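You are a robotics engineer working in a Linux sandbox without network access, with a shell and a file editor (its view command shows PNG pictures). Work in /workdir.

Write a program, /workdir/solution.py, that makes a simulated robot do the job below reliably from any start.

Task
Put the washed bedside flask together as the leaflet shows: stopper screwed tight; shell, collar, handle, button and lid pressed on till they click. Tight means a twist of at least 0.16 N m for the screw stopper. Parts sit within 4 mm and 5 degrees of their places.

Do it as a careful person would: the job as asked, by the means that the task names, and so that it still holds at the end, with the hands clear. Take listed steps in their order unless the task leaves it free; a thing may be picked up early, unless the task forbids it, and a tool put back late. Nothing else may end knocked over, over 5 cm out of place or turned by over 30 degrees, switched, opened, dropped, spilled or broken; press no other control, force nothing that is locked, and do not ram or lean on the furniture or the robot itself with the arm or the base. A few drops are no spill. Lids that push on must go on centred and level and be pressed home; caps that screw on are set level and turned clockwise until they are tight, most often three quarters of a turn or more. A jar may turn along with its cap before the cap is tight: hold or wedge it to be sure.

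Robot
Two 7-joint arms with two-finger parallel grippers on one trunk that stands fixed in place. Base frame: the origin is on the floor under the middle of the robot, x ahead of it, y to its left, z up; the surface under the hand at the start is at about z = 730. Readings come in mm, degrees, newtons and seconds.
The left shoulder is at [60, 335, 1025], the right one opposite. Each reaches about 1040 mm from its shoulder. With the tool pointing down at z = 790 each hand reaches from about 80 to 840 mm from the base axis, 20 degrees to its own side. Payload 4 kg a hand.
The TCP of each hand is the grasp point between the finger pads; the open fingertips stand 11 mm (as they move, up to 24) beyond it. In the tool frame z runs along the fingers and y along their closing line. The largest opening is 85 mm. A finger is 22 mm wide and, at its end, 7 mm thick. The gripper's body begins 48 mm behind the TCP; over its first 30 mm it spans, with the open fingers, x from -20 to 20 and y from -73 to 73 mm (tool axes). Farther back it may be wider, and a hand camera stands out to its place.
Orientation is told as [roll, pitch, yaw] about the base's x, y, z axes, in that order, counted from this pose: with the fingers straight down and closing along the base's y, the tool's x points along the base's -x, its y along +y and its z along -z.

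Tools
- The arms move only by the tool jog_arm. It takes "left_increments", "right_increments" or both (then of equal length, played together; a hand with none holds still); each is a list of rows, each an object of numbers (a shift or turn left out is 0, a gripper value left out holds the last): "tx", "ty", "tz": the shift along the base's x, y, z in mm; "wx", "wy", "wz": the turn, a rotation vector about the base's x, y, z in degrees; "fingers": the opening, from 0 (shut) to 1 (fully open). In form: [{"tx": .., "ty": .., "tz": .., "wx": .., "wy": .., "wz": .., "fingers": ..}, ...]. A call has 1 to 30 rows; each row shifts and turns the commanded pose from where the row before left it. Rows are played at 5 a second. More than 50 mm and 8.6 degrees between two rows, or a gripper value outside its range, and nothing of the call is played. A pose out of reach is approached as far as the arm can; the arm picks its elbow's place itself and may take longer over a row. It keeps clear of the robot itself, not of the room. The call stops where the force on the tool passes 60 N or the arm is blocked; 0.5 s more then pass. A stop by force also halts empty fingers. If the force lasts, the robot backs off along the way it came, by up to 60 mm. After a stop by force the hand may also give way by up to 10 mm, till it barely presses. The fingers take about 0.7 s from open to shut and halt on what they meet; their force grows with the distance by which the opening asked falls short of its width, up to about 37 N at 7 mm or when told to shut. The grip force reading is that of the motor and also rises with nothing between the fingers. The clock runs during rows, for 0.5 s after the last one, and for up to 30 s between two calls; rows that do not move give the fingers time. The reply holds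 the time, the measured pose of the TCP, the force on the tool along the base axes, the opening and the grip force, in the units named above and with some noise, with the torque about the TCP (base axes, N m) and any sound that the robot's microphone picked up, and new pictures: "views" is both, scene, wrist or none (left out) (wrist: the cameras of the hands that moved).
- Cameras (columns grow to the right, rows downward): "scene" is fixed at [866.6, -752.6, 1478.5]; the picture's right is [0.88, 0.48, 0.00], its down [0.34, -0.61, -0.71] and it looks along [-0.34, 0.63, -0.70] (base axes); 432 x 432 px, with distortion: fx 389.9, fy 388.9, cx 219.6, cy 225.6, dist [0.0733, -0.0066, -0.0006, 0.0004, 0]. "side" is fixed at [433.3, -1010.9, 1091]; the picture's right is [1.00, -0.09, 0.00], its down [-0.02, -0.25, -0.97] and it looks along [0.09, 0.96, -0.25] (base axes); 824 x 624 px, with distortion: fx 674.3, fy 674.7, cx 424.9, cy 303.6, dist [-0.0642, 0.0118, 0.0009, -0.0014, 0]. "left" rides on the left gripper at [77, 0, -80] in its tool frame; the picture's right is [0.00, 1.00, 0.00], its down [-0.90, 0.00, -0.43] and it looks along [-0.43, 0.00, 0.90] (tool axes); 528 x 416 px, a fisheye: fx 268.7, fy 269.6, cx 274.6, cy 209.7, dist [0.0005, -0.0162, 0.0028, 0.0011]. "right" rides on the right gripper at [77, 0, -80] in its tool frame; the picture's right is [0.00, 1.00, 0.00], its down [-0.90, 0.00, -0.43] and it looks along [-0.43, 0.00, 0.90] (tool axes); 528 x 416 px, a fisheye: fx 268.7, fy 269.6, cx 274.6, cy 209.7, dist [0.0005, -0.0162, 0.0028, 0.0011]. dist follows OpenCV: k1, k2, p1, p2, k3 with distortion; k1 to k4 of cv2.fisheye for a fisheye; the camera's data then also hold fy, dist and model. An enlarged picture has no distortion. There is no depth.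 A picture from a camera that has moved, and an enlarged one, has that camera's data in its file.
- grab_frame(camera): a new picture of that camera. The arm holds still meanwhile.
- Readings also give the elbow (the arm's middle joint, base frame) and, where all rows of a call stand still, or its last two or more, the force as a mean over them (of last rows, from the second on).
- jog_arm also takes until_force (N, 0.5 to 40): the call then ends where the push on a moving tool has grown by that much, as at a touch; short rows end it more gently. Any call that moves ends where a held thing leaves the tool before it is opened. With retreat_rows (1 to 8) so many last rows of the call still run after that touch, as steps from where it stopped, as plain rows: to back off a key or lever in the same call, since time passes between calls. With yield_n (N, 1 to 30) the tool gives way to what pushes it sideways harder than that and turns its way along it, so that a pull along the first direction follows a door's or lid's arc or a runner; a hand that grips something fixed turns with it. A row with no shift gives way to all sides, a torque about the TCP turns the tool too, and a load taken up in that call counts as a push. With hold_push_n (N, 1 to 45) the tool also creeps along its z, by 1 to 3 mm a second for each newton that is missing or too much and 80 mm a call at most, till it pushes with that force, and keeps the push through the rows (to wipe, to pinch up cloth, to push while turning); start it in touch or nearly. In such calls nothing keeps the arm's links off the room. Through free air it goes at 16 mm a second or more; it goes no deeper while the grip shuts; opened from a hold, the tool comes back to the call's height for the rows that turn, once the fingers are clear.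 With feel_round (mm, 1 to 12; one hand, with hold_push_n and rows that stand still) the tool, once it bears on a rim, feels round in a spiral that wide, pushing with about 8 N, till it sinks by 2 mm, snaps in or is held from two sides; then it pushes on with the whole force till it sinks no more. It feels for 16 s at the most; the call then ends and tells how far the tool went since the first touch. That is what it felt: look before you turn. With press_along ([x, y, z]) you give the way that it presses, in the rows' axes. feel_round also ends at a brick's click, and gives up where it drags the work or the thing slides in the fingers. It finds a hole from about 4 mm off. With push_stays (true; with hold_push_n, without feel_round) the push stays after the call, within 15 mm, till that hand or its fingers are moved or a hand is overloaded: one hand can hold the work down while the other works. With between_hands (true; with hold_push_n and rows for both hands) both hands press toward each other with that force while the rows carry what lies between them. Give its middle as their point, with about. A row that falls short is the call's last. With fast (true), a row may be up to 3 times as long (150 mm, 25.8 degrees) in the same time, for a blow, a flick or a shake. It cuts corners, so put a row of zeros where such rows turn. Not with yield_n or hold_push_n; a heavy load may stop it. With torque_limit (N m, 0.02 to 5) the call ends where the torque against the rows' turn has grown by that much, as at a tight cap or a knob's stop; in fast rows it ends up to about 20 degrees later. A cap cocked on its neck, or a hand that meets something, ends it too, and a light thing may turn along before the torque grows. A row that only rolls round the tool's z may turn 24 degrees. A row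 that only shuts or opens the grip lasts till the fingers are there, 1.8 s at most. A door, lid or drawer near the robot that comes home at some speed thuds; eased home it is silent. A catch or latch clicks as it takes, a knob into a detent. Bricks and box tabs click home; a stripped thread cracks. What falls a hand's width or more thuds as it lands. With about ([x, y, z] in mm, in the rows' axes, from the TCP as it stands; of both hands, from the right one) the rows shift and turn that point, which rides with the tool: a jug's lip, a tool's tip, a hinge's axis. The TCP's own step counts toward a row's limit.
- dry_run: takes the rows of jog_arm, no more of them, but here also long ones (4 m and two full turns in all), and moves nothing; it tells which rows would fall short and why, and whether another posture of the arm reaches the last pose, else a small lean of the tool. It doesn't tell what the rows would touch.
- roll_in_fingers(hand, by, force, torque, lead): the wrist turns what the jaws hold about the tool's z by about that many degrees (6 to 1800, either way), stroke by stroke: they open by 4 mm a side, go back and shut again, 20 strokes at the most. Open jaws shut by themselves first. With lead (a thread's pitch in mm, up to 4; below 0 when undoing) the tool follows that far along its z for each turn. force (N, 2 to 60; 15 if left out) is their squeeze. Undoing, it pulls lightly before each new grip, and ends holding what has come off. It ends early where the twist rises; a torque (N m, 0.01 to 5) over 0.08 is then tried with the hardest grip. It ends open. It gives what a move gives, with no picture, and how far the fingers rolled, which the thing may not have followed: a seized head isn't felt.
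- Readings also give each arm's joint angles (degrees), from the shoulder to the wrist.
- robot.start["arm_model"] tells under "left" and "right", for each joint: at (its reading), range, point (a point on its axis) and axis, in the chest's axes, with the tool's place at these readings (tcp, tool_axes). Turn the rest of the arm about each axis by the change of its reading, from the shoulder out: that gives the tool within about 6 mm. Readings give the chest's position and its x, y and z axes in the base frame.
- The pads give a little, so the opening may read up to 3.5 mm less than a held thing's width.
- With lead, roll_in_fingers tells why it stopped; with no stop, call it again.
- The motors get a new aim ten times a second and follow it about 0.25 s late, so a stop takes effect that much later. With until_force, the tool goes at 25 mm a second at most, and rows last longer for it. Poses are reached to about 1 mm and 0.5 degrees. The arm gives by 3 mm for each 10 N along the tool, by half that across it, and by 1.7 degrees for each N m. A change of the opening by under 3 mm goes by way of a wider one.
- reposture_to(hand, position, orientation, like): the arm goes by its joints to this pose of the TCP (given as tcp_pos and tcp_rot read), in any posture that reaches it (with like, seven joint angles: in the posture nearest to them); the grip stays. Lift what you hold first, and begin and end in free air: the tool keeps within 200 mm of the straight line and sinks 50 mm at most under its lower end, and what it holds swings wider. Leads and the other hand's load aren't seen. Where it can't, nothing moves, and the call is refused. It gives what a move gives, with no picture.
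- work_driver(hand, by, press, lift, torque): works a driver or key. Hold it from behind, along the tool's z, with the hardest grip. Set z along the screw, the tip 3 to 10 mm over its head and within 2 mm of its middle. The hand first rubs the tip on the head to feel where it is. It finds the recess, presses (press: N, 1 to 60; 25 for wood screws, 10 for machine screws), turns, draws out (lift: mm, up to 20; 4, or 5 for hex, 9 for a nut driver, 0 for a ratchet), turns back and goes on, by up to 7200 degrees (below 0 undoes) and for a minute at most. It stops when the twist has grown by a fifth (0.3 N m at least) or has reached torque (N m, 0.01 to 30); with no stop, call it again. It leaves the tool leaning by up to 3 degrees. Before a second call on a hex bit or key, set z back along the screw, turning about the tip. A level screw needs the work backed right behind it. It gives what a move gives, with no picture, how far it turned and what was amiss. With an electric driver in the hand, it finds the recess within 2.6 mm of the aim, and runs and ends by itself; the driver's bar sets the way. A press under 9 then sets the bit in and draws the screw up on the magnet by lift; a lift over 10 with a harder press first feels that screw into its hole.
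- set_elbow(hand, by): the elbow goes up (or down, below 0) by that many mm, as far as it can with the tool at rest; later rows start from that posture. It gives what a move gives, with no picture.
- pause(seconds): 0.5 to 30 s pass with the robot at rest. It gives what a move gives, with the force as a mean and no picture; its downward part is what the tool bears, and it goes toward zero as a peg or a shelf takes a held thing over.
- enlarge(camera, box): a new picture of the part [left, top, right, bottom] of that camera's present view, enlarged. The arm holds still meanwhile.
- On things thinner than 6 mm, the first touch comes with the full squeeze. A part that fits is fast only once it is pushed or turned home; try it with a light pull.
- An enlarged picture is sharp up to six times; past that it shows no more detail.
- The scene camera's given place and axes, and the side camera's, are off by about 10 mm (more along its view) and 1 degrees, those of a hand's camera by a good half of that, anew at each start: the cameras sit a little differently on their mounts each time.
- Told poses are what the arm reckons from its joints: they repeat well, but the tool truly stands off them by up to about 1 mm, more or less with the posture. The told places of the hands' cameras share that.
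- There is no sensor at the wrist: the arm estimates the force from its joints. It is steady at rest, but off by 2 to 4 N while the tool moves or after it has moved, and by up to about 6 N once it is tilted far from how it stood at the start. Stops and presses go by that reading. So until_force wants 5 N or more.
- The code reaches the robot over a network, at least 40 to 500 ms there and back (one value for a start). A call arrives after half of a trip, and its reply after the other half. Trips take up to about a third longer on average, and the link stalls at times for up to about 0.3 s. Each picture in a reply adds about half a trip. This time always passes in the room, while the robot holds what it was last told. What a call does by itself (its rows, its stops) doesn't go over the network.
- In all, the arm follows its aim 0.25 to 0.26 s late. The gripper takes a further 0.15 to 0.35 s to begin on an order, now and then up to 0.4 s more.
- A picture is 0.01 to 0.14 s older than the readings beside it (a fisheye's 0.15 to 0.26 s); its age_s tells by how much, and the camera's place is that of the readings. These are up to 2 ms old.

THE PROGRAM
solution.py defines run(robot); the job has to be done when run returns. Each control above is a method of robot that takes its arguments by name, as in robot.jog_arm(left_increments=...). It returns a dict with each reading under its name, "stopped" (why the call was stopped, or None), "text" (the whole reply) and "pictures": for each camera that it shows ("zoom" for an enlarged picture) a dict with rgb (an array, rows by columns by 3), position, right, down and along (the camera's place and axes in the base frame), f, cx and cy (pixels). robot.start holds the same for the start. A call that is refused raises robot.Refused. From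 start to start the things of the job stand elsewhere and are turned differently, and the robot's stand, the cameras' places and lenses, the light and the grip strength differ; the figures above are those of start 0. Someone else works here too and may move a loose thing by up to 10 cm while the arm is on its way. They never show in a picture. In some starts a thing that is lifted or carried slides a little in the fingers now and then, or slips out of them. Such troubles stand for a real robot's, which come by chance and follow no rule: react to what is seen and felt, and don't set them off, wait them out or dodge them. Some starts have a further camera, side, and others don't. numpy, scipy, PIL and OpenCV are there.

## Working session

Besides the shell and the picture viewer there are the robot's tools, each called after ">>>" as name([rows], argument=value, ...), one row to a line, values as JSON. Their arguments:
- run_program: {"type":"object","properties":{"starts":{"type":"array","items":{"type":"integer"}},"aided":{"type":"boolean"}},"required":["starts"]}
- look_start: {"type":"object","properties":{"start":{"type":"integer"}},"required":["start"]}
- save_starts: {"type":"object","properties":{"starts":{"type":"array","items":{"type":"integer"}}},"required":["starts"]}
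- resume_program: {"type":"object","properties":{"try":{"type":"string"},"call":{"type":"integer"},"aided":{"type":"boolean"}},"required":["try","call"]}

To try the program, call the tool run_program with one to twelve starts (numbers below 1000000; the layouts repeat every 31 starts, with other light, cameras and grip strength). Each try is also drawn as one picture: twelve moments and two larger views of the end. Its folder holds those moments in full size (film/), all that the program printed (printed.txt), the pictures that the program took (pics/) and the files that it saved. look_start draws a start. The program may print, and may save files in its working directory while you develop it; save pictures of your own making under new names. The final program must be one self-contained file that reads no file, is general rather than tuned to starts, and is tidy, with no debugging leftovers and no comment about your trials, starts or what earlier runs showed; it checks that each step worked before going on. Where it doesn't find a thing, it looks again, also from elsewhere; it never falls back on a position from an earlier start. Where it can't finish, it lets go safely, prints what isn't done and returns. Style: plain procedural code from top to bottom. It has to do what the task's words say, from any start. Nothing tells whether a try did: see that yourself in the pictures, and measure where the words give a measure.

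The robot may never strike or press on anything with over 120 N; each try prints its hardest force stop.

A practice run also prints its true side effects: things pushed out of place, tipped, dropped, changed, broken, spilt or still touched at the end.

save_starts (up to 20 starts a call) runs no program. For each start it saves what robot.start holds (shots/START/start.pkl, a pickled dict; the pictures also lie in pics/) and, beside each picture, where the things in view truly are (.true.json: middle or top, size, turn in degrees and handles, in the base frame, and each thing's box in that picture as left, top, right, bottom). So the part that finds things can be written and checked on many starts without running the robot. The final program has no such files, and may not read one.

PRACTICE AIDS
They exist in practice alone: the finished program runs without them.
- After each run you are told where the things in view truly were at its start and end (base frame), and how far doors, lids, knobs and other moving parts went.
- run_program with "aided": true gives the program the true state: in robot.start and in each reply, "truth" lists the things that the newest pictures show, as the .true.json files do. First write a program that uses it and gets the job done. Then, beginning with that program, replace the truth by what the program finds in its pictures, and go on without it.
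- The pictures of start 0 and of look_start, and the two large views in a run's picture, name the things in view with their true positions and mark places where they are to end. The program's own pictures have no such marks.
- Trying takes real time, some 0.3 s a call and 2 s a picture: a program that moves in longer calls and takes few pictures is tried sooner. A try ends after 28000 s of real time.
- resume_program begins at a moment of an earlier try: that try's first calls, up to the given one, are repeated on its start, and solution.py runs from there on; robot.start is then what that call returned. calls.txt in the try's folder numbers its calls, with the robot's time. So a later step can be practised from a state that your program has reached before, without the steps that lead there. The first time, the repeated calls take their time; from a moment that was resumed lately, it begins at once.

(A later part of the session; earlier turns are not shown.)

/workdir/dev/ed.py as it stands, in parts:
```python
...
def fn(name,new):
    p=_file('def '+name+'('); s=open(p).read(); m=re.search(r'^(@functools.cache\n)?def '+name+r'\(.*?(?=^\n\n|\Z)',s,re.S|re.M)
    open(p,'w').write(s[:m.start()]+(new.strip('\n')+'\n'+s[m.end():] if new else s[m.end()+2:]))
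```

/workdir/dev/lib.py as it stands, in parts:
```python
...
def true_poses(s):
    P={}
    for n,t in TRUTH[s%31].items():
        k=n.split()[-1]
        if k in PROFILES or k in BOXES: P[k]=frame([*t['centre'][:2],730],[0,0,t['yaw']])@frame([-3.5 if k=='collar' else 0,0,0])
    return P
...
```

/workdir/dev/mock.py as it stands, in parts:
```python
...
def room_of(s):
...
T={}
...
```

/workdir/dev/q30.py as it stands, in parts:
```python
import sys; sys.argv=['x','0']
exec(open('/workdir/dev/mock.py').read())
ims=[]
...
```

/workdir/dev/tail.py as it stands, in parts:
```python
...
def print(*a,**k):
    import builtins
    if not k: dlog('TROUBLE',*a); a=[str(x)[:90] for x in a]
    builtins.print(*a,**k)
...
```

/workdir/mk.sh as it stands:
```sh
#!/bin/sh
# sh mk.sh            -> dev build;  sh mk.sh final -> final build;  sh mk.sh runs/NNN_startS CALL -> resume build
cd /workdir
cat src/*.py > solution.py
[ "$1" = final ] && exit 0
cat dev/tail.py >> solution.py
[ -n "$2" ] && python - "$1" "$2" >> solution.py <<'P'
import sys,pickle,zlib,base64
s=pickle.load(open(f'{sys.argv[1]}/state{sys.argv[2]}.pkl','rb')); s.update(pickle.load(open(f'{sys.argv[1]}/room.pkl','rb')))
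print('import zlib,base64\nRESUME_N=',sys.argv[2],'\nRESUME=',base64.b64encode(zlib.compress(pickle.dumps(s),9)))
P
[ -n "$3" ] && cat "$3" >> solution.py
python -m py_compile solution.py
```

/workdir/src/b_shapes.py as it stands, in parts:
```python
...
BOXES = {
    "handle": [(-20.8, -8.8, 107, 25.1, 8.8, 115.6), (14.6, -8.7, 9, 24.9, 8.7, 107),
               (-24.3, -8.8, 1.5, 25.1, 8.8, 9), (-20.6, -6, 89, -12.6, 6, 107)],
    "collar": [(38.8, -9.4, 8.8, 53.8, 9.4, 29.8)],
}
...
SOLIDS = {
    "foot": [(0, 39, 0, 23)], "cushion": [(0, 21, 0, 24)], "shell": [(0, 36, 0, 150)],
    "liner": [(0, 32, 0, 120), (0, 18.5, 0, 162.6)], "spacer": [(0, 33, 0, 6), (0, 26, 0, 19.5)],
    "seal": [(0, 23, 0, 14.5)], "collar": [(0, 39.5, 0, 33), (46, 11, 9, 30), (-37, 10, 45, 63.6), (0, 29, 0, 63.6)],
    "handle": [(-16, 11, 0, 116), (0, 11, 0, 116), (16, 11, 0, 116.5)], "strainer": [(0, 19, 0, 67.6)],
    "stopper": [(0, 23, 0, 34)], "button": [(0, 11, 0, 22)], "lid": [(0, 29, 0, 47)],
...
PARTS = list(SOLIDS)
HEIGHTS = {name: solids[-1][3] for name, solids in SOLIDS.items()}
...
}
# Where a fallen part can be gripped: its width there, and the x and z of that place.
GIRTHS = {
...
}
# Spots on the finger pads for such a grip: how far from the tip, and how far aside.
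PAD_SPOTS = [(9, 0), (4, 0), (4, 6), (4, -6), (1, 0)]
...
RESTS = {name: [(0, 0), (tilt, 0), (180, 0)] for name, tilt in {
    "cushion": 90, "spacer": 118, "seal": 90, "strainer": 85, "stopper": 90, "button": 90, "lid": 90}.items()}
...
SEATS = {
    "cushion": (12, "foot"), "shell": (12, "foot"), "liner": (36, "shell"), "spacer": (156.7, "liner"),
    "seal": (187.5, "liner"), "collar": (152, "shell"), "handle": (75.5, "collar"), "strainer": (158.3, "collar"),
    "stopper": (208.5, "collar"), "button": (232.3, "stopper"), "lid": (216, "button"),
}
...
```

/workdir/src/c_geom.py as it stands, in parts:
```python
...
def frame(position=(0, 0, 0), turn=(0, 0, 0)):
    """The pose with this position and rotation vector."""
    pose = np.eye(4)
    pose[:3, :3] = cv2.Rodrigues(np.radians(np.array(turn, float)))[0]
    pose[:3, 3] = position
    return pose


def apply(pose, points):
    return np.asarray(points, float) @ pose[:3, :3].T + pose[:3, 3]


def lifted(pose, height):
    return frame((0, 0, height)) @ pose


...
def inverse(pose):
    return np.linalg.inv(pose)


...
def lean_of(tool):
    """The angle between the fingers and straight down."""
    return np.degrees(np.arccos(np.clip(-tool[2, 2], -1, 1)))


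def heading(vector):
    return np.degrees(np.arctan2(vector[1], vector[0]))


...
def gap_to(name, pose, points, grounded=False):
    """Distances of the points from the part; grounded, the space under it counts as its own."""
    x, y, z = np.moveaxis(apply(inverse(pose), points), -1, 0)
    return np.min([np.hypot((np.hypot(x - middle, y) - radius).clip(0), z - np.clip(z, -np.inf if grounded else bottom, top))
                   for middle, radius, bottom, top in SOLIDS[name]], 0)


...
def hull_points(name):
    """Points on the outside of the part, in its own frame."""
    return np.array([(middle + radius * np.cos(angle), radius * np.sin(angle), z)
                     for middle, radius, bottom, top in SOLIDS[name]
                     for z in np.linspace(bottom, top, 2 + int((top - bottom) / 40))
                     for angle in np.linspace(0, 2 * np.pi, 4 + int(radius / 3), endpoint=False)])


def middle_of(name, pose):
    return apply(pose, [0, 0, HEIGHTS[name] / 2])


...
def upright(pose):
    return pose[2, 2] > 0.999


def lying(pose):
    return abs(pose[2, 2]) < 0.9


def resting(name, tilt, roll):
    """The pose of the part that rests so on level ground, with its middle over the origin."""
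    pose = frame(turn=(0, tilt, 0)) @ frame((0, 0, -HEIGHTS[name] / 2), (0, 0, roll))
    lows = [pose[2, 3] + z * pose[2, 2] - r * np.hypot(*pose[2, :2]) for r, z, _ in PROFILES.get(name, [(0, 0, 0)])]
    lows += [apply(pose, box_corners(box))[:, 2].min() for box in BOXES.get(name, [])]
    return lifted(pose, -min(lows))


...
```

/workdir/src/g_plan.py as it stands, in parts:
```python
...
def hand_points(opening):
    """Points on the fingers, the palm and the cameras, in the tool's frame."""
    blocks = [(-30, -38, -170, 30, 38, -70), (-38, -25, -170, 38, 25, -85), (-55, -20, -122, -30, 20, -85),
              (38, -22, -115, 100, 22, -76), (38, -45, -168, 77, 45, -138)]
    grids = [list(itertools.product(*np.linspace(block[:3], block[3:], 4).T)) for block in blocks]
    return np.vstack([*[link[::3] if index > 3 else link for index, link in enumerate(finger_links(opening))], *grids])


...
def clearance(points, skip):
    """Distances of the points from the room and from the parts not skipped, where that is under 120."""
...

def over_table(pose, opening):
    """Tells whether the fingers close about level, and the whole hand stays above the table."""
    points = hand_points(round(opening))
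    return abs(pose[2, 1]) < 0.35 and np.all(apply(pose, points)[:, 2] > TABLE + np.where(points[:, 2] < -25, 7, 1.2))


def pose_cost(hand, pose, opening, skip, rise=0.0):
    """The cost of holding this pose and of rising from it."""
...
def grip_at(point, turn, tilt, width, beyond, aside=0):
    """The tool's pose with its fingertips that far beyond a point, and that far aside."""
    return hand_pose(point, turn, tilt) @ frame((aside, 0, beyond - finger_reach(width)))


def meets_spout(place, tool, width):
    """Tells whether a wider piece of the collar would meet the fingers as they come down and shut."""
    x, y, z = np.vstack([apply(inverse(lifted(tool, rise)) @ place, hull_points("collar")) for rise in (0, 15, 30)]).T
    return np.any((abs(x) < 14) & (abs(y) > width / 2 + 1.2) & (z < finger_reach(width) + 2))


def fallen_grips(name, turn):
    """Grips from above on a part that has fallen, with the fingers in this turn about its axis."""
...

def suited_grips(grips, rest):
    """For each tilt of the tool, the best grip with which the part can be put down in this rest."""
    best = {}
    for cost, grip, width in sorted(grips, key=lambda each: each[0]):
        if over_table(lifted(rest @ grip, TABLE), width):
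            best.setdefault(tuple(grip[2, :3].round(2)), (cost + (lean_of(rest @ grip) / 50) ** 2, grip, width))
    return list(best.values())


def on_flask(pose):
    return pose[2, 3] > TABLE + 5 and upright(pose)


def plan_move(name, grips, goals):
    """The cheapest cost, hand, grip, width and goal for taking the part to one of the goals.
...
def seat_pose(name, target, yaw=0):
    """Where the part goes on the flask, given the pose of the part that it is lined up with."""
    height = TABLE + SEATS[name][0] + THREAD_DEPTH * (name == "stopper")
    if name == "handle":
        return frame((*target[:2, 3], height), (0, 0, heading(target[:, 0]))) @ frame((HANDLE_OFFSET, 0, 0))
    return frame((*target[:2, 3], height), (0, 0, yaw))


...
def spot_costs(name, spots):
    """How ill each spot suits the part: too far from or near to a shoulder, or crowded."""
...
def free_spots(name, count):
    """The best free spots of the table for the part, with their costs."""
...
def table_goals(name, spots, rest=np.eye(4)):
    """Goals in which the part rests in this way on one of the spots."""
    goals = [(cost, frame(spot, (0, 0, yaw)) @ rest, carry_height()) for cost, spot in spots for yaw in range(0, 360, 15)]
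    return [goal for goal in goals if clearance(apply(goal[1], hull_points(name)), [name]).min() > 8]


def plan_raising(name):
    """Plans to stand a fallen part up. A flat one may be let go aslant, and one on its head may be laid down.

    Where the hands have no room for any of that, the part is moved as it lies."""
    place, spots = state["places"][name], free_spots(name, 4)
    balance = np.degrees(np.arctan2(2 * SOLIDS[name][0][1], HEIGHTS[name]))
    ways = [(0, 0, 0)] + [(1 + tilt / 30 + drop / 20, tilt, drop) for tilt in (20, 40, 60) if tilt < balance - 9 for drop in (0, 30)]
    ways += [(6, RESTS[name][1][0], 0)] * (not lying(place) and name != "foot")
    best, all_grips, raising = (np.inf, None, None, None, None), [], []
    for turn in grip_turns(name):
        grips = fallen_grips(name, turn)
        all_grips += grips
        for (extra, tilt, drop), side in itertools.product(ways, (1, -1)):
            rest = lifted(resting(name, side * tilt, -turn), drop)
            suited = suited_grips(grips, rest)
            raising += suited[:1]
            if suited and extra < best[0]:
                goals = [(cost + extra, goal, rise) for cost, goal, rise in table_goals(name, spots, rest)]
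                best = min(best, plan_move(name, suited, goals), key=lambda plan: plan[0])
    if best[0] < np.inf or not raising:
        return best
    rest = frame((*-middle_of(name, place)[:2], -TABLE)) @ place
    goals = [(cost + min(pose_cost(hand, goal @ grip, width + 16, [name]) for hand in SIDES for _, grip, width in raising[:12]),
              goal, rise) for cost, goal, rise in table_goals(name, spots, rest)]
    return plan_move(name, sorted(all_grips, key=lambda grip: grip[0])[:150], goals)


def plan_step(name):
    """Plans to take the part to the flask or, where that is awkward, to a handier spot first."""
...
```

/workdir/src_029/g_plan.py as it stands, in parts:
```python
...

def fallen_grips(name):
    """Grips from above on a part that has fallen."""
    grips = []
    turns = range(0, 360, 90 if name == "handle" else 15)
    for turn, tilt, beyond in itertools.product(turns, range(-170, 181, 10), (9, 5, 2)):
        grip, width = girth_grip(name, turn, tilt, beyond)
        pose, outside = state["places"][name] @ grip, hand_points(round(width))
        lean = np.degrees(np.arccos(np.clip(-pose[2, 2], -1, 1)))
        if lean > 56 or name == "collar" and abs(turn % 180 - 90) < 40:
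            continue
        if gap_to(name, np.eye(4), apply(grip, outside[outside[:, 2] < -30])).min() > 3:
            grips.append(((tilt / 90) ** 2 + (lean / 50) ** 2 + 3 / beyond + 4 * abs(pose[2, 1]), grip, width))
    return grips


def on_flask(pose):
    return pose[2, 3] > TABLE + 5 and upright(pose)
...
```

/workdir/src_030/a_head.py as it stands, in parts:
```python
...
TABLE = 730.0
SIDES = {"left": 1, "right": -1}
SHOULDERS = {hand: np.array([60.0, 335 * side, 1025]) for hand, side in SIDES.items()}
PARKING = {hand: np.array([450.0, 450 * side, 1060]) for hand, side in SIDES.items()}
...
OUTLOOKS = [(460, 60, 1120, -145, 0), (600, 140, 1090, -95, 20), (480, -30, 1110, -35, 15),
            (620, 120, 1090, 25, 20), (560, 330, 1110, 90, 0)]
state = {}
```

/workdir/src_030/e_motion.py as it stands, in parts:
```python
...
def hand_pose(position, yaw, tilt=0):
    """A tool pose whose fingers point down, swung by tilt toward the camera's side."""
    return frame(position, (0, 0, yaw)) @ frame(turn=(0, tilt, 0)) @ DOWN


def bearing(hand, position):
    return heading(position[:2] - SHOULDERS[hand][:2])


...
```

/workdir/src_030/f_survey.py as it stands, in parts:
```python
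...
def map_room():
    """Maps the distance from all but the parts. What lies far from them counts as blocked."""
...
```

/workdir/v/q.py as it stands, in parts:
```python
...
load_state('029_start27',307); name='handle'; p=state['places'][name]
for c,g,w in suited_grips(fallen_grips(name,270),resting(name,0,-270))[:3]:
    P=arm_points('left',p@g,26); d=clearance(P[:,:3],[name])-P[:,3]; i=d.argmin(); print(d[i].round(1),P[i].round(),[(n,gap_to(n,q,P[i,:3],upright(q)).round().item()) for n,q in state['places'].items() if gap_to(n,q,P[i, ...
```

```bash
cd /workdir && export OPENBLAS_NUM_THREADS=1 && cat > v/e.py <<'E'
exec(open('dev/ed.py').read())
s=open('src/b_shapes.py').read(); a=s.index('# Where a fallen part can be gripped'); b=s.index('# Spots on the finger pads')
open('src/b_shapes.py','w').write(s[:a]+'''# Where a fallen part can be gripped: its width, the x and z of that place, and the part's axis that is spanned.
GIRTHS = {
    "foot": [(77.8, 0, 6, "round"), (77.8, 0, 3, "round")],
    "cushion": [(42, 0, 13, "round"), (42, 0, 7, "round"), (24, 0, 12, "z")],
    "shell": [(71.5, 0, z, "round") for z in (115, 135, 70, 25)],
    "liner": [(63.6, 0, 95, "round"), (36.6, 0, 148, "round"), (63.6, 0, 60, "round"), (63.6, 0, 25, "round")],
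    "spacer": [(65.6, 0, 4, "round")],
    "seal": [(45.5, 0, 8, "round"), (45.5, 0, 4, "round"), (14.5, 0, 7.2, "z")],
    "collar": [(78.2, 0, 14, "round"), (57.6, 0, 54, "round")],
    "handle": [*[(width, 19.8, z, axis) for z in (66, 85, 35) for width, axis in ((17.6, "y"), (10.3, "x"))],
               (17.6, -8, 111, "y"), (17.6, 8, 6, "y"), (49.4, 0.4, 5, "x"), (46, 2, 104, "x"), (7.5, -8, 5.2, "z")],
    "strainer": [(37.6, 0, 58, "round"), (37.6, 0, 54, "round"), (29.2, 0, 25, "round"), (67.6, 0, 33.8, "z")],
    "stopper": [(45.8, 0, 19, "round"), (45.8, 0, 10, "round"), (34, 0, 17, "z")],
    "button": [(21.6, 0, 15, "round"), (21.6, 0, 12, "round"), (22, 0, 11, "z")],
    "lid": [(58, 0, 26, "round"), (58, 0, 14, "round"), (47, 0, 23.5, "z")],
}
SPAN_TURNS = {"round": [(0, 0, turn) for turn in range(0, 360, 15)], "x": [(0, 0, 90), (0, 0, 270)],
              "y": [(0, 0, 0), (0, 0, 180)], "z": [(90, 0, 0), (270, 0, 0)]}
'''+s[b:])
fn('over_table','''def over_table(pose, width):
    """Tells whether the whole hand stays above the table, on a part of this width and a little more open."""
    points = np.vstack([hand_points(round(width)), hand_points(min(85, round(width + 14)))])
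    return np.all(points @ pose[2, :3] + pose[2, 3] > TABLE + np.where(points[:, 2] < -25, 7, 1.2))
''')
fn('fallen_grips','''def fallen_grips(name):
    """Grips from above on a part that has fallen, for each turn of the fingers in the part's frame."""
    place, grips = state["places"][name], {}
    for rank, (width, x, z, axis) in enumerate(GIRTHS[name]):
        outside = hand_points(min(85, round(width + 16)))
        for turn, tilt, (beyond, aside) in itertools.product(SPAN_TURNS[axis], range(-175, 180, 10), PAD_SPOTS):
            grip = frame((x, 0, z), turn) @ grip_at((0, 0, 0), 0, tilt, width, beyond, aside)
            pose = place @ grip
            if (lean_of(pose) < 72 and abs(pose[2, 1]) < 0.6 and over_table(pose, width)
                    and gap_to(name, inverse(grip), outside[outside[:, 2] < -34]).min() > 3
                    and clearance(apply(pose, outside), [name]).min() > 4
                    and not (name == "collar" and meets_spout(place, pose, width))):
                cost = (lean_of(pose) / 50) ** 2 + 3 / beyond + abs(aside) / 15 + rank / 8 + 4 * abs(pose[2, 1])
                grips.setdefault(turn, []).append((cost, grip, width))
    return grips
''')
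fn('suited_grips','''def suited_grips(grips, rest):
    """For each tilt of the tool, the best grip with which the part can be put down in this rest."""
    best = {}
    for cost, grip, width in sorted(grips, key=lambda each: each[0]):
        key = tuple(grip[:3, 2].round(2))
        if key not in best and over_table(lifted(rest @ grip, TABLE), width):
            best[key] = (cost + (lean_of(rest @ grip) / 50) ** 2, grip, width)
    return list(best.values())
''')
fn('plan_raising','''def plan_raising(name):
    """Plans to stand a fallen part up. A flat one may be let go aslant, and one on its head may be laid down.

    Where the hands have no room for any of that, the part is moved as it lies."""
    place, spots, grips = state["places"][name], free_spots(name, 4), fallen_grips(name)
    balance = np.degrees(np.arctan2(2 * SOLIDS[name][0][1], HEIGHTS[name]))
    ways = [(0, 0, 0)] + [(1 + tilt / 30 + drop / 20, tilt, drop) for tilt in (20, 40, 60) if tilt < balance - 9 for drop in (0, 30)]
    ways += [(6, RESTS[name][1][0], 0)] * (not lying(place) and name != "foot")
    best, raising = (np.inf, None, None, None, None), []
    for (extra, tilt, drop), side, turn in itertools.product(ways, (1, -1), grips):
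        rest = lifted(resting(name, side * tilt, -turn[2]), drop)
        suited = [] if turn[0] or extra > best[0] else suited_grips(grips[turn], rest)
        if suited:
            raising.append(suited[0])
            goals = [(cost + extra, goal, rise) for cost, goal, rise in table_goals(name, spots, rest)]
            best = min(best, plan_move(name, suited, goals), key=lambda plan: plan[0])
    if best[0] < np.inf:
        return best
    rest = frame((*-middle_of(name, place)[:2], -TABLE)) @ place
    goals = [(cost + min([9] + [pose_cost(hand, goal @ grip, width + 16, [name]) for hand in SIDES for _, grip, width in raising[:12]]),
              goal, rise) for cost, goal, rise in table_goals(name, spots, rest)]
    return plan_move(name, [grip for each in grips.values() for grip in suited_grips(each, rest)], goals)
''')
E
python v/e.py; cat > dev/q42.py <<'E'
# Monte Carlo: parts fallen at random near their way; how many get a chain of plans to upright + flask
exec(open('/workdir/dev/mock.py').read().split('rng=')[0])
rng=np.random.default_rng(int(sys.argv[1])); names=sys.argv[3:]
for k in range(int(sys.argv[2])):
    s=int(rng.integers(31)); n=names[k%len(names)]; P=true_poses(s); t=time.time()
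    for m in P: P[m]=frame(P[m][:3,3],(0,0,heading(P[m][:,0])*(m in BOXES)))
    state.update(places=P,held={},built=['foot'],working='right',shifted=set()); state.update(heights=room_of(s).copy(),table=cv2.convexHull(np.float32([p[:2,3] for p in P.values()])),known=[p[h][:2] for p in (SHOULDERS,PARKING) for h in SIDES]+[np.array([o[0]-60.,k*o[1]]) for o in OUTLOOKS for k in(1,-1)]); map_room()
    T.update({h:hand_pose(PARKING[h],bearing(h,PARKING[h])+180) for h in SIDES})
    c,sp=free_spots('foot',1)[0]
    if spot_costs('foot',P['foot'][None,:3,3])[0][0]>c+.7: P['foot']=frame(sp)
    for m in PARTS[1:PARTS.index(n)]: P[m]=seat_pose(m,P[SEATS[m][1]],rng.choice([90,-90])); state['built'].append(m)
    ang=RESTS[n][rng.integers(1,len(RESTS[n]))]; a=P[n][:3,3].copy()
    while True:
        xy=a+rng.random()**2*(P['foot'][:3,3]-a)+[*rng.normal(0,45,2),0]; p=frame(xy,(0,0,rng.uniform(0,360)))@resting(n,*ang)
        if xy[0]>240 and clearance(apply(p,hull_points(n)),[n]).min()>.5: break
    P[n]=p; map_room(); story=[]
    for step in range(5):
        c,h,g,w,goal=plan_step(n)
        if c==np.inf: story.append('FAIL'); break
        story.append(f"{'F' if on_flask(goal) else round(np.degrees(np.arccos(np.clip(goal[2,2],-1,1))))}:{c:.0f}")
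        if on_flask(goal): break
        P[n]=goal if goal[2,2]<.4 or upright(goal) else frame((*middle_of(n,goal)[:2],TABLE))
        if upright(goal): state['shifted'].add(n)
    print(n[:4],ang[0],*story,*([s,ang,xy[:2].round(),round(heading(p[:,2])),round(clearance(apply(p,hull_points(n)),[n]).min())] if 'F:' not in story[-1] else []),end=' | ',flush=True)
E
time (python dev/q42.py 1 42 handle collar button strainer stopper lid > v/m1.txt 2>&1 &  python dev/q42.py 2 42 handle shell liner cushion spacer seal button > v/m2.txt 2>&1; wait); cat v/m1.txt v/m2.txt
```

```text
hand 180 90:11 0:4 F:2 | coll 180 106:8 40:4 F:1 | butt 180 90:16 20:7 F:1 | stra 180 85:10 20:10 F:0 | stop 90 40:4 F:0 | lid 90 40:4 F:0 | hand 90 0:4 F:2 | coll 180 106:8 40:5 F:1 | butt 180 90:13 0:4 F:1 | stra 85 0:3 F:0 | stop 180 90:9 40:3 F:0 | lid 90 20:3 F:0 | hand 180 90:11 0:9 F:2 | coll 106 40:4 F:3 | butt 90 0:8 F:1 | stra 180 85:10 0:3 F:0 | stop 180 90:9 0:3 F:0 | lid 90 90:10 40:4 F:0 | hand 90 0:5 F:2 | coll 180 106:8 40:4 F:2 | butt 90 20:15 F:1 | stra 85 0:4 F:0 | stop 180 90:10 40:4 F:0 | lid 90 40:4 F:0 | hand 90 0:4 F:3 | coll 180 106:8 40:4 F:3 | butt 90 20:8 F:1 | stra 180 85:10 20:5 F:0 | stop 90 40:10 F:0 | lid 90 0:3 F:0 | hand 90 0:5 F:2 | coll 106 40:15 F:3 | butt 180 90:14 0:3 F:1 | stra 180 85:9 20:4 F:0 | stop 90 40:7 F:0 | lid 90 40:4 F:1 | hand 90 0:12 F:1 | coll 180 106:8 40:4 F:2 | butt 90 0:5 F:1 | stra 180 85:10 0:4 F:0 | stop 90 40:7 F:0 | lid 180 90:8 0:4 F:1 | hand 90 0:4 F:1 | shel 90 0:12 F:0 | line 90 0:3 F:0 | cush 180 90:9 40:4 F:0 | spac 180 118:9 60:7 F:1 | seal 180 90:11 60:4 F:0 | butt 180 90:15 20:6 F:1 | hand 90 0:6 F:2 | shel 90 0:5 F:0 | line 90 0:5 F:0 | cush 90 20:4 F:0 | spac 118 60:4 F:1 | seal 90 40:3 F:0 | butt 180 90:13 0:4 F:1 | hand 90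 0:3 F:1 | shel 90 0:5 F:0 | line 90 0:3 F:0 | cush 180 90:11 40:4 F:0 | spac 180 118:7 60:4 F:1 | seal 90 60:4 F:0 | butt 180 90:13 0:4 F:1 | hand 180 90:9 0:3 F:1 | shel 90 0:4 F:0 | line 90 0:6 F:0 | cush 90 40:10 F:0 | spac 118 60:5 F:1 | seal 180 90:11 60:4 F:0 | butt 90 0:4 F:1 | hand 90 0:3 F:1 | shel 90 0:3 F:0 | line 90 0:3 F:0 | cush 90 20:3 F:0 | spac 180 118:7 60:4 F:1 | seal 90 40:4 F:0 | butt 90 0:3 F:1 | hand 180 90:10 0:4 F:1 | shel 90 0:4 F:0 | line 90 0:5 F:0 | cush 180 90:11 40:4 F:0 | spac 180 118:9 60:5 F:1 | seal 90 40:4 F:0 | butt 180 90:13 0:4 F:1 | 
real	9m36.040s
user	15m4.951s
sys	0m45.477s
```

```bash
cd /workdir && export OPENBLAS_NUM_THREADS=1; (python dev/mock.py 0 $(seq 0 15) > v/m1.txt 2>&1 &  python dev/mock.py 0 $(seq 16 30) > v/m2.txt 2>&1; wait); cat v/m1.txt v/m2.txt | wc -l; cat v/m1.txt v/m2.txt | grep -E "!|FAIL|Error" | cut -c1-200; cut -d' ' -f2 v/m1.txt v/m2.txt | tr '\n' ' '; sh mk.sh
```

```text
Still running in the background as job /tmp/bash_jobs.1000/03b45326ea0f (pid 8474).
```

```bash
cat /tmp/bash_jobs.1000/03b45326ea0f/stdout /tmp/bash_jobs.1000/03b45326ea0f/stderr
```

```text
31
39s 35s 46s 39s 44s 40s 48s 41s 47s 38s 36s 40s 43s 32s 34s 51s 33s 39s 40s 39s 62s 30s 43s 38s 36s 47s 46s 49s 39s 33s 46s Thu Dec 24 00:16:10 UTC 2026
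```

>>> run_program(starts=[4,30,0,8,24,3,7,1], aided=true)

```text
start 4: the program ran to its end; ended at 708 s after 329 calls; force stops 0; side effects: none; picture: runs/031_start4/film.png
truly, at the start (base frame, mm): flask foot middle [598.0, -235.0, 741.0], turned -169.0 degrees; rubber cushion middle [710.0, -48.0, 742.0], turned -168.0 degrees; glass liner middle [467.0, 138.0, 811.0], turned -76.0 degrees; cork spacer middle [588.0, 81.0, 740.0], turned -74.0 degrees; neck seal middle [335.0, 69.0, 737.0], turned 18.0 degrees; tea strainer middle [725.0, -243.0, 764.0], turned 114.0 degrees; steel shell middle [524.0, 233.0, 805.0], turned 69.0 degrees; spout collar middle [870.0, -124.0, 762.0], turned 133.0 degrees; flask handle middle [669.0, 10.0, 788.0], turned -4.0 degrees; screw stopper middle [389.0, 23.0, 747.0], turned -45.0 degrees; pour button middle [620.0, -44.0, 741.0], turned -83.0 degrees; steel lid middle [547.0, -114.0, 753.0], turned 144.0 degrees; leaflet middle [797.0, 199.0, 863.0], turned -48.0 degrees; shower gel bottle middle [856.0, -417.0, 794.0], turned -42.0 degrees
truly, at the end (base frame, mm): flask foot middle [493.0, -5.0, 741.0], turned -140.0 degrees; rubber cushion middle [493.0, -5.0, 754.0], turned -154.0 degrees; glass liner middle [492.0, -5.0, 847.0], turned -92.0 degrees; cork spacer middle [493.0, -5.0, 897.0], turned -89.0 degrees; neck seal middle [493.0, -5.0, 925.0], turned 2.0 degrees; tea strainer middle [493.0, -5.0, 922.0], turned 143.0 degrees; steel shell middle [493.0, -5.0, 817.0], turned 36.0 degrees; spout collar middle [493.0, -1.0, 914.0], turned 89.0 degrees; flask handle middle [494.0, 58.0, 865.0], turned 88.0 degrees; screw stopper middle [493.0, -5.0, 955.0], turned 119.0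 degrees; pour button middle [493.0, -5.0, 973.0], turned -82.0 degrees; steel lid middle [493.0, -5.0, 970.0], turned 146.0 degrees; door lever middle [609.0, 695.0, 1021.0], turned to -0.0 degrees (shut 0.0, open 40.0); room light switch rocker middle [838.0, 414.0, 1243.0], turned to 7.0 degrees (shut -7.0, open 7.0)
truly, parts that move: room light switch rocker turns from -7 (shut) to 7 (open) degrees: 7 at the start, 7 to 7 on the way, 7 at the end; door lever turns from 0 (shut) to 40 (open) degrees: -0 at the start, -0 to -0 on the way, -0 at the end
collar: it is turned differently
turned 554.0
The flask is put together.

start 30: the program ran to its end; ended at 662 s after 328 calls; force stops 0; side effects: none; picture: runs/031_start30/film.png
truly, at the start (base frame, mm): flask foot middle [615.0, -27.0, 741.0], turned 65.0 degrees; rubber cushion middle [492.0, 57.0, 742.0], turned 177.0 degrees; glass liner middle [639.0, 141.0, 811.0], turned 175.0 degrees; cork spacer middle [507.0, 170.0, 740.0], turned 72.0 degrees; neck seal middle [554.0, 267.0, 737.0], turned -85.0 degrees; tea strainer middle [728.0, 75.0, 764.0], turned 111.0 degrees; steel shell middle [528.0, 415.0, 805.0], turned 145.0 degrees; spout collar middle [858.0, -30.0, 762.0], turned -53.0 degrees; flask handle middle [426.0, 80.0, 788.0], turned 30.0 degrees; screw stopper middle [693.0, -266.0, 747.0], turned 136.0 degrees; pour button middle [580.0, -162.0, 741.0], turned 134.0 degrees; steel lid middle [695.0, -122.0, 753.0], turned 144.0 degrees; leaflet middle [828.0, 289.0, 863.0], turned -38.0 degrees
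truly, at the end (base frame, mm): flask foot middle [515.0, -43.0, 741.0], turned 63.0 degrees; rubber cushion middle [515.0, -43.0, 754.0], turned 160.0 degrees; glass liner middle [515.0, -42.0, 847.0], turned 158.0 degrees; cork spacer middle [515.0, -42.0, 897.0], turned 56.0 degrees; neck seal middle [515.0, -42.0, 925.0], turned -117.0 degrees; tea strainer middle [514.0, -42.0, 922.0], turned 95.0 degrees; steel shell middle [515.0, -43.0, 817.0], turned 95.0 degrees; spout collar middle [517.0, -40.0, 914.0], turned 44.0 degrees; flask handle middle [560.0, 1.0, 865.0], turned 45.0 degrees; screw stopper middle [515.0, -43.0, 955.0], turned -15.0 degrees; pour button middle [515.0, -43.0, 973.0], turned 149.0 degrees; steel lid middle [515.0, -43.0, 970.0], turned 160.0 degrees; door lever middle [573.0, 801.0, 1021.0], turned to -0.0 degrees (shut 0.0, open 40.0); room light switch rocker middle [803.0, 520.0, 1243.0], turned to 7.0 degrees (shut -7.0, open 7.0)
truly, parts that move: room light switch rocker turns from -7 (shut) to 7 (open) degrees: 7 at the start, 7 to 7 on the way, 7 at the end; door lever turns from 0 (shut) to 40 (open) degrees: -0 at the start, -0 to -0 on the way, -0 at the end
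turned 509.0
The flask is put together.

start 0: the program ran to its end; ended at 659 s after 329 calls; force stops 0; side effects: none; picture: runs/031_start0/film.png
truly, at the start (base frame, mm): flask foot middle [603.0, 11.0, 741.0], turned -55.0 degrees; rubber cushion middle [767.0, -94.0, 742.0], turned -24.0 degrees; glass liner middle [582.0, 141.0, 811.0], turned -177.0 degrees; cork spacer middle [412.0, -63.0, 740.0], turned 27.0 degrees; neck seal middle [345.0, 14.0, 737.0], turned -108.0 degrees; tea strainer middle [684.0, -331.0, 764.0], turned 74.0 degrees; steel shell middle [451.0, 81.0, 805.0], turned -143.0 degrees; spout collar middle [629.0, -159.0, 762.0], turned -119.0 degrees; flask handle middle [771.0, -329.0, 788.0], turned 112.0 degrees; screw stopper middle [371.0, -139.0, 747.0], turned 52.0 degrees; pour button middle [797.0, -410.0, 741.0], turned -94.0 degrees; steel lid middle [842.0, -189.0, 753.0], turned -145.0 degrees; leaflet middle [883.0, 106.0, 863.0], turned -53.0 degrees
truly, at the end (base frame, mm): flask foot middle [528.0, -43.0, 741.0], turned -56.0 degrees; rubber cushion middle [528.0, -42.0, 754.0], turned -24.0 degrees; glass liner middle [528.0, -42.0, 847.0], turned 168.0 degrees; cork spacer middle [528.0, -42.0, 897.0], turned 41.0 degrees; neck seal middle [528.0, -42.0, 925.0], turned -94.0 degrees; tea strainer middle [528.0, -42.0, 922.0], turned 103.0 degrees; steel shell middle [528.0, -43.0, 817.0], turned -159.0 degrees; spout collar middle [527.0, -46.0, 914.0], turned -105.0 degrees; flask handle middle [512.0, -104.0, 865.0], turned -105.0 degrees; screw stopper middle [528.0, -43.0, 955.0], turned -114.0 degrees; pour button middle [528.0, -43.0, 973.0], turned -50.0 degrees;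 steel lid middle [528.0, -43.0, 971.0], turned -130.0 degrees; door lever middle [609.0, 625.0, 1021.0], turned to -0.0 degrees (shut 0.0, open 40.0); door middle [404.0, 829.0, 999.0], turned to 0.0 degrees (shut 0.0, open 100.0); room light switch rocker middle [838.0, 343.0, 1243.0], turned to 7.0 degrees (shut -7.0, open 7.0)
truly, parts that move: room light switch rocker turns from -7 (shut) to 7 (open) degrees: 7 at the start, 7 to 7 on the way, 7 at the end; door lever turns from 0 (shut) to 40 (open) degrees: -0 at the start, -0 to -0 on the way, -0 at the end; door turns from 0 (shut) to 100 (open) degrees: 0 at the start, 0 to 0 on the way, 0 at the end
turned 526.0
The flask is put together.

start 8: the program ran to its end; ended at 846 s after 419 calls; force stops 0; side effects: none; picture: runs/031_start8/film.png
truly, at the start (base frame, mm): flask foot middle [709.0, -146.0, 741.0], turned 95.0 degrees; rubber cushion middle [323.0, 2.0, 742.0], turned -21.0 degrees; glass liner middle [405.0, 118.0, 811.0], turned 55.0 degrees; cork spacer middle [484.0, -155.0, 740.0], turned 126.0 degrees; neck seal middle [509.0, 76.0, 737.0], turned -28.0 degrees; tea strainer middle [799.0, -432.0, 764.0], turned 21.0 degrees; steel shell middle [539.0, -26.0, 805.0], turned 148.0 degrees; spout collar middle [858.0, -319.0, 762.0], turned 159.0 degrees; flask handle middle [629.0, -313.0, 788.0], turned 56.0 degrees; screw stopper middle [606.0, -179.0, 747.0], turned -42.0 degrees; pour button middle [683.0, -243.0, 741.0], turned 72.0 degrees; steel lid middle [729.0, -355.0, 753.0], turned 115.0 degrees; leaflet middle [822.0, 167.0, 863.0], turned -41.0 degrees; room light switch rocker middle [838.0, 343.0, 1243.0], turned to 7.0 degrees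 (shut -7.0, open 7.0); shower gel bottle middle [856.0, -488.0, 794.0], turned -42.0 degrees
truly, at the end (base frame, mm): flask foot middle [400.0, -63.0, 741.0], turned 107.0 degrees; rubber cushion middle [400.0, -63.0, 754.0], turned -36.0 degrees; glass liner middle [401.0, -64.0, 847.0], turned 39.0 degrees; cork spacer middle [401.0, -63.0, 897.0], turned 142.0 degrees; neck seal middle [401.0, -63.0, 925.0], turned -31.0 degrees; tea strainer middle [401.0, -63.0, 922.0], turned 52.0 degrees; steel shell middle [400.0, -63.0, 817.0], turned 148.0 degrees; spout collar middle [398.0, -60.0, 914.0], turned 120.0 degrees; flask handle middle [368.0, -8.0, 865.0], turned 122.0 degrees; screw stopper middle [400.0, -63.0, 955.0], turned 168.0 degrees; pour button middle [400.0, -63.0, 973.0], turned 153.0 degrees; steel lid middle [400.0, -63.0, 971.0], turned 145.0 degrees; door lever middle [609.0, 625.0, 1021.0], turned to -0.0 degrees (shut 0.0, open 40.0); door middle [404.0, 829.0, 999.0], turned to 0.0 degrees (shut 0.0, open 100.0); room light switch rocker middle [838.0, 343.0, 1243.0], turned to 7.0 degrees (shut -7.0, open 7.0)
truly, parts that move: room light switch rocker turns from -7 (shut) to 7 (open) degrees: 7 at the start, 7 to 7 on the way, 7 at the end; door lever turns from 0 (shut) to 40 (open) degrees: -0 at the start, -0 to -0 on the way, -0 at the end; door turns from 0 (shut) to 100 (open) degrees: 0 at the start, 0 to 0 on the way, 0 at the end
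turned 510.0
button: stopped in row 11 (right hand): the held thing left the tool; the commanded pose i
button: the fingers did not get it
The flask is put together.

start 24: the program ran to its end; ended at 765 s after 361 calls; force stops 0; side effects: none; picture: runs/031_start24/film.png
truly, at the start (base frame, mm): flask foot middle [296.0, 62.0, 741.0], turned 166.0 degrees; rubber cushion middle [343.0, -217.0, 742.0], turned 125.0 degrees; glass liner middle [416.0, 94.0, 811.0], turned -37.0 degrees; cork spacer middle [468.0, 226.0, 740.0], turned -94.0 degrees; neck seal middle [388.0, 296.0, 737.0], turned -108.0 degrees; tea strainer middle [393.0, -323.0, 764.0], turned 139.0 degrees; steel shell middle [525.0, 82.0, 805.0], turned 174.0 degrees; spout collar middle [496.0, -77.0, 762.0], turned -66.0 degrees; flask handle middle [310.0, -92.0, 788.0], turned 69.0 degrees; screw stopper middle [436.0, -190.0, 747.0], turned -160.0 degrees; pour button middle [362.0, -43.0, 741.0], turned -129.0 degrees; steel lid middle [527.0, -203.0, 753.0], turned -123.0 degrees; leaflet middle [744.0, 65.0, 863.0], turned -91.0 degrees; shampoo bottle middle [490.0, -455.0, 794.0], turned -85.0 degrees; shower gel bottle middle [360.0, -450.0, 794.0], turned -87.0 degrees
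truly, at the end (base frame, mm): flask foot middle [401.0, -110.0, 741.0], turned -165.0 degrees; rubber cushion middle [401.0, -111.0, 754.0], turned 125.0 degrees; glass liner middle [400.0, -110.0, 847.0], turned -53.0 degrees; cork spacer middle [401.0, -110.0, 897.0], turned -140.0 degrees; neck seal middle [401.0, -110.0, 925.0], turned -170.0 degrees; tea strainer middle [401.0, -110.0, 922.0], turned 168.0 degrees; steel shell middle [401.0, -110.0, 817.0], turned 143.0 degrees; spout collar middle [397.0, -112.0, 914.0], turned -151.0 degrees; flask handle middle [345.0, -140.0, 865.0], turned -151.0 degrees; screw stopper middle [401.0, -110.0, 955.0], turned 34.0 degrees; pour button middle [401.0, -110.0, 973.0], turned -114.0 degrees; steel lid middle [401.0, -110.0, 970.0], turned -108.0 degrees; shampoo bottle middle [490.0, -455.0, 794.0], turned -85.0 degrees; shower gel bottle middle [360.0, -450.0, 794.0], turned -87.0 degrees; conditioner bottle middle [365.0, -540.0, 794.0], turned -96.0 degrees; drip dish middle [585.0, -515.0, 739.0], turned -88.0 degrees
collar: stopped in row 10 (left hand): the held thing left the tool; the commanded pose is
turned 525.0
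The flask is put together.

start 3: the program ran to its end; ended at 842 s after 346 calls; force stops 0; side effects: none; picture: runs/031_start3/film.png
truly, at the start (base frame, mm): flask foot middle [387.0, 52.0, 741.0], turned -85.0 degrees; rubber cushion middle [288.0, 59.0, 742.0], turned 80.0 degrees; glass liner middle [515.0, 297.0, 811.0], turned 74.0 degrees; cork spacer middle [306.0, 170.0, 740.0], turned -133.0 degrees; neck seal middle [294.0, 287.0, 737.0], turned -132.0 degrees; tea strainer middle [285.0, -31.0, 764.0], turned 175.0 degrees; steel shell middle [524.0, 101.0, 805.0], turned -26.0 degrees; spout collar middle [464.0, -85.0, 762.0], turned 70.0 degrees; flask handle middle [396.0, -240.0, 788.0], turned -105.0 degrees; screw stopper middle [337.0, -149.0, 747.0], turned 84.0 degrees; pour button middle [486.0, 198.0, 741.0], turned 156.0 degrees; steel lid middle [257.0, -124.0, 753.0], turned 21.0 degrees; shampoo bottle middle [440.0, -405.0, 794.0], turned -85.0 degrees; leaflet middle [717.0, 81.0, 863.0], turned -88.0 degrees; shower gel bottle middle [310.0, -400.0, 794.0], turned -87.0 degrees
truly, at the end (base frame, mm): flask foot middle [391.0, 50.0, 741.0], turned -86.0 degrees; rubber cushion middle [391.0, 50.0, 754.0], turned 64.0 degrees; glass liner middle [391.0, 51.0, 847.0], turned 44.0 degrees; cork spacer middle [391.0, 51.0, 897.0], turned -148.0 degrees; neck seal middle [391.0, 50.0, 925.0], turned -147.0 degrees; tea strainer middle [391.0, 51.0, 922.0], turned 174.0 degrees; steel shell middle [391.0, 50.0, 817.0], turned -41.0 degrees; spout collar middle [392.0, 47.0, 914.0], turned -75.0 degrees; flask handle middle [408.0, -10.0, 865.0], turned -74.0 degrees; screw stopper middle [391.0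, 50.0, 955.0], turned -82.0 degrees; pour button middle [391.0, 50.0, 973.0], turned 154.0 degrees; steel lid middle [391.0, 50.0, 970.0], turned 48.0 degrees; shampoo bottle middle [440.0, -405.0, 794.0], turned -85.0 degrees; conditioner bottle middle [315.0, -490.0, 794.0], turned -96.0 degrees; shower gel bottle middle [310.0, -400.0, 794.0], turned -87.0 degrees; drip dish middle [535.0, -465.0, 739.0], turned -88.0 degrees
truly, parts that move: room light switch rocker turns from -7 (shut) to 7 (open) degrees: 7 at the start, 7 to 7 on the way, 7 at the end
collar: stopped in row 9 (right hand): the held thing left the tool; the commanded pose is
turned 525.0
The flask is put together.

start 7: the program ran to its end; ended at 726 s after 347 calls; force stops 0; side effects: none; picture: runs/031_start7/film.png
truly, at the start (base frame, mm): flask foot middle [325.0, -157.0, 741.0], turned -137.0 degrees; rubber cushion middle [387.0, 168.0, 742.0], turned 54.0 degrees; glass liner middle [338.0, 14.0, 811.0], turned -37.0 degrees; cork spacer middle [452.0, 43.0, 740.0], turned -54.0 degrees; neck seal middle [307.0, 126.0, 737.0], turned 22.0 degrees; tea strainer middle [481.0, -305.0, 764.0], turned 31.0 degrees; steel shell middle [614.0, 112.0, 805.0], turned -126.0 degrees; spout collar middle [362.0, -294.0, 762.0], turned 43.0 degrees; flask handle middle [453.0, -412.0, 788.0], turned -36.0 degrees; screw stopper middle [492.0, -117.0, 747.0], turned -165.0 degrees; pour button middle [550.0, -47.0, 741.0], turned -146.0 degrees; steel lid middle [383.0, -441.0, 753.0], turned 2.0 degrees; leaflet middle [738.0, -197.0, 863.0], turned -96.0 degrees; shampoo bottle middle [490.0, -555.0, 794.0], turned -85.0 degrees; shower gel bottle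 middle [360.0, -550.0, 794.0], turned -87.0 degrees
truly, at the end (base frame, mm): flask foot middle [398.0, -158.0, 741.0], turned -136.0 degrees; rubber cushion middle [398.0, -158.0, 754.0], turned 25.0 degrees; glass liner middle [397.0, -157.0, 847.0], turned -37.0 degrees; cork spacer middle [398.0, -157.0, 897.0], turned -69.0 degrees; neck seal middle [398.0, -157.0, 925.0], turned -6.0 degrees; tea strainer middle [398.0, -158.0, 922.0], turned 61.0 degrees; steel shell middle [398.0, -158.0, 817.0], turned -155.0 degrees; spout collar middle [398.0, -162.0, 914.0], turned -90.0 degrees; flask handle middle [397.0, -221.0, 865.0], turned -91.0 degrees; screw stopper middle [398.0, -158.0, 955.0], turned 19.0 degrees; pour button middle [398.0, -158.0, 974.0], turned -175.0 degrees; steel lid middle [398.0, -158.0, 970.0], turned 46.0 degrees; shampoo bottle middle [490.0, -555.0, 794.0], turned -85.0 degrees; shower gel bottle middle [360.0, -550.0, 794.0], turned -87.0 degrees; conditioner bottle middle [365.0, -640.0, 794.0], turned -96.0 degrees; drip dish middle [585.0, -615.0, 739.0], turned -88.0 degrees
collar: it is turned differently
turned 536.0
button: the fingers did not get it
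The flask is put together.

start 1: the program ran to its end; ended at 708 s after 362 calls; force stops 0; side effects: none; picture: runs/031_start1/film.png
truly, at the start (base frame, mm): flask foot middle [565.0, 37.0, 741.0], turned -175.0 degrees; rubber cushion middle [601.0, 151.0, 742.0], turned 59.0 degrees; glass liner middle [480.0, -188.0, 811.0], turned 25.0 degrees; cork spacer middle [605.0, -177.0, 740.0], turned 55.0 degrees; neck seal middle [271.0, -4.0, 737.0], turned 100.0 degrees; tea strainer middle [840.0, -101.0, 764.0], turned 37.0 degrees; steel shell middle [376.0, -38.0, 805.0], turned 36.0 degrees; spout collar middle [694.0, -325.0, 762.0], turned 109.0 degrees; flask handle middle [549.0, -107.0, 788.0], turned 46.0 degrees; screw stopper middle [731.0, -192.0, 747.0], turned -24.0 degrees; pour button middle [444.0, 33.0, 741.0], turned -69.0 degrees; steel lid middle [814.0, -390.0, 753.0], turned 68.0 degrees
truly, at the end (base frame, mm): flask foot middle [565.0, 38.0, 741.0], turned -174.0 degrees; rubber cushion middle [565.0, 38.0, 754.0], turned 44.0 degrees; glass liner middle [565.0, 39.0, 847.0], turned 71.0 degrees; cork spacer middle [565.0, 38.0, 897.0], turned 71.0 degrees; neck seal middle [565.0, 38.0, 925.0], turned 91.0 degrees; tea strainer middle [565.0, 38.0, 922.0], turned 109.0 degrees; steel shell middle [565.0, 38.0, 817.0], turned 52.0 degrees; spout collar middle [564.0, 42.0, 914.0], turned 102.0 degrees; flask handle middle [552.0, 100.0, 865.0], turned 101.0 degrees; screw stopper middle [565.0, 38.0, 955.0], turned -174.0 degrees; pour button middle [565.0, 38.0, 973.0], turned -54.0 degrees; steel lid middle [565.0, 38.0, 970.0], turned 117.0 degrees; door lever middle [609.0, 625.0, 1021.0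], turned to -0.0 degrees (shut 0.0, open 40.0); door middle [404.0, 829.0, 999.0], turned to 0.0 degrees (shut 0.0, open 100.0); room light switch rocker middle [838.0, 343.0, 1243.0], turned to 7.0 degrees (shut -7.0, open 7.0)
truly, parts that move: room light switch rocker turns from -7 (shut) to 7 (open) degrees: 7 at the start, 7 to 7 on the way, 7 at the end; door lever turns from 0 (shut) to 40 (open) degrees: -0 at the start, -0 to -0 on the way, -0 at the end; door turns from 0 (shut) to 100 (open) degrees: 0 at the start, 0 to 0 on the way, 0 at the end
collar: it is turned differently
strainer: it is not where it was
turned 510.0
The flask is put together.
```

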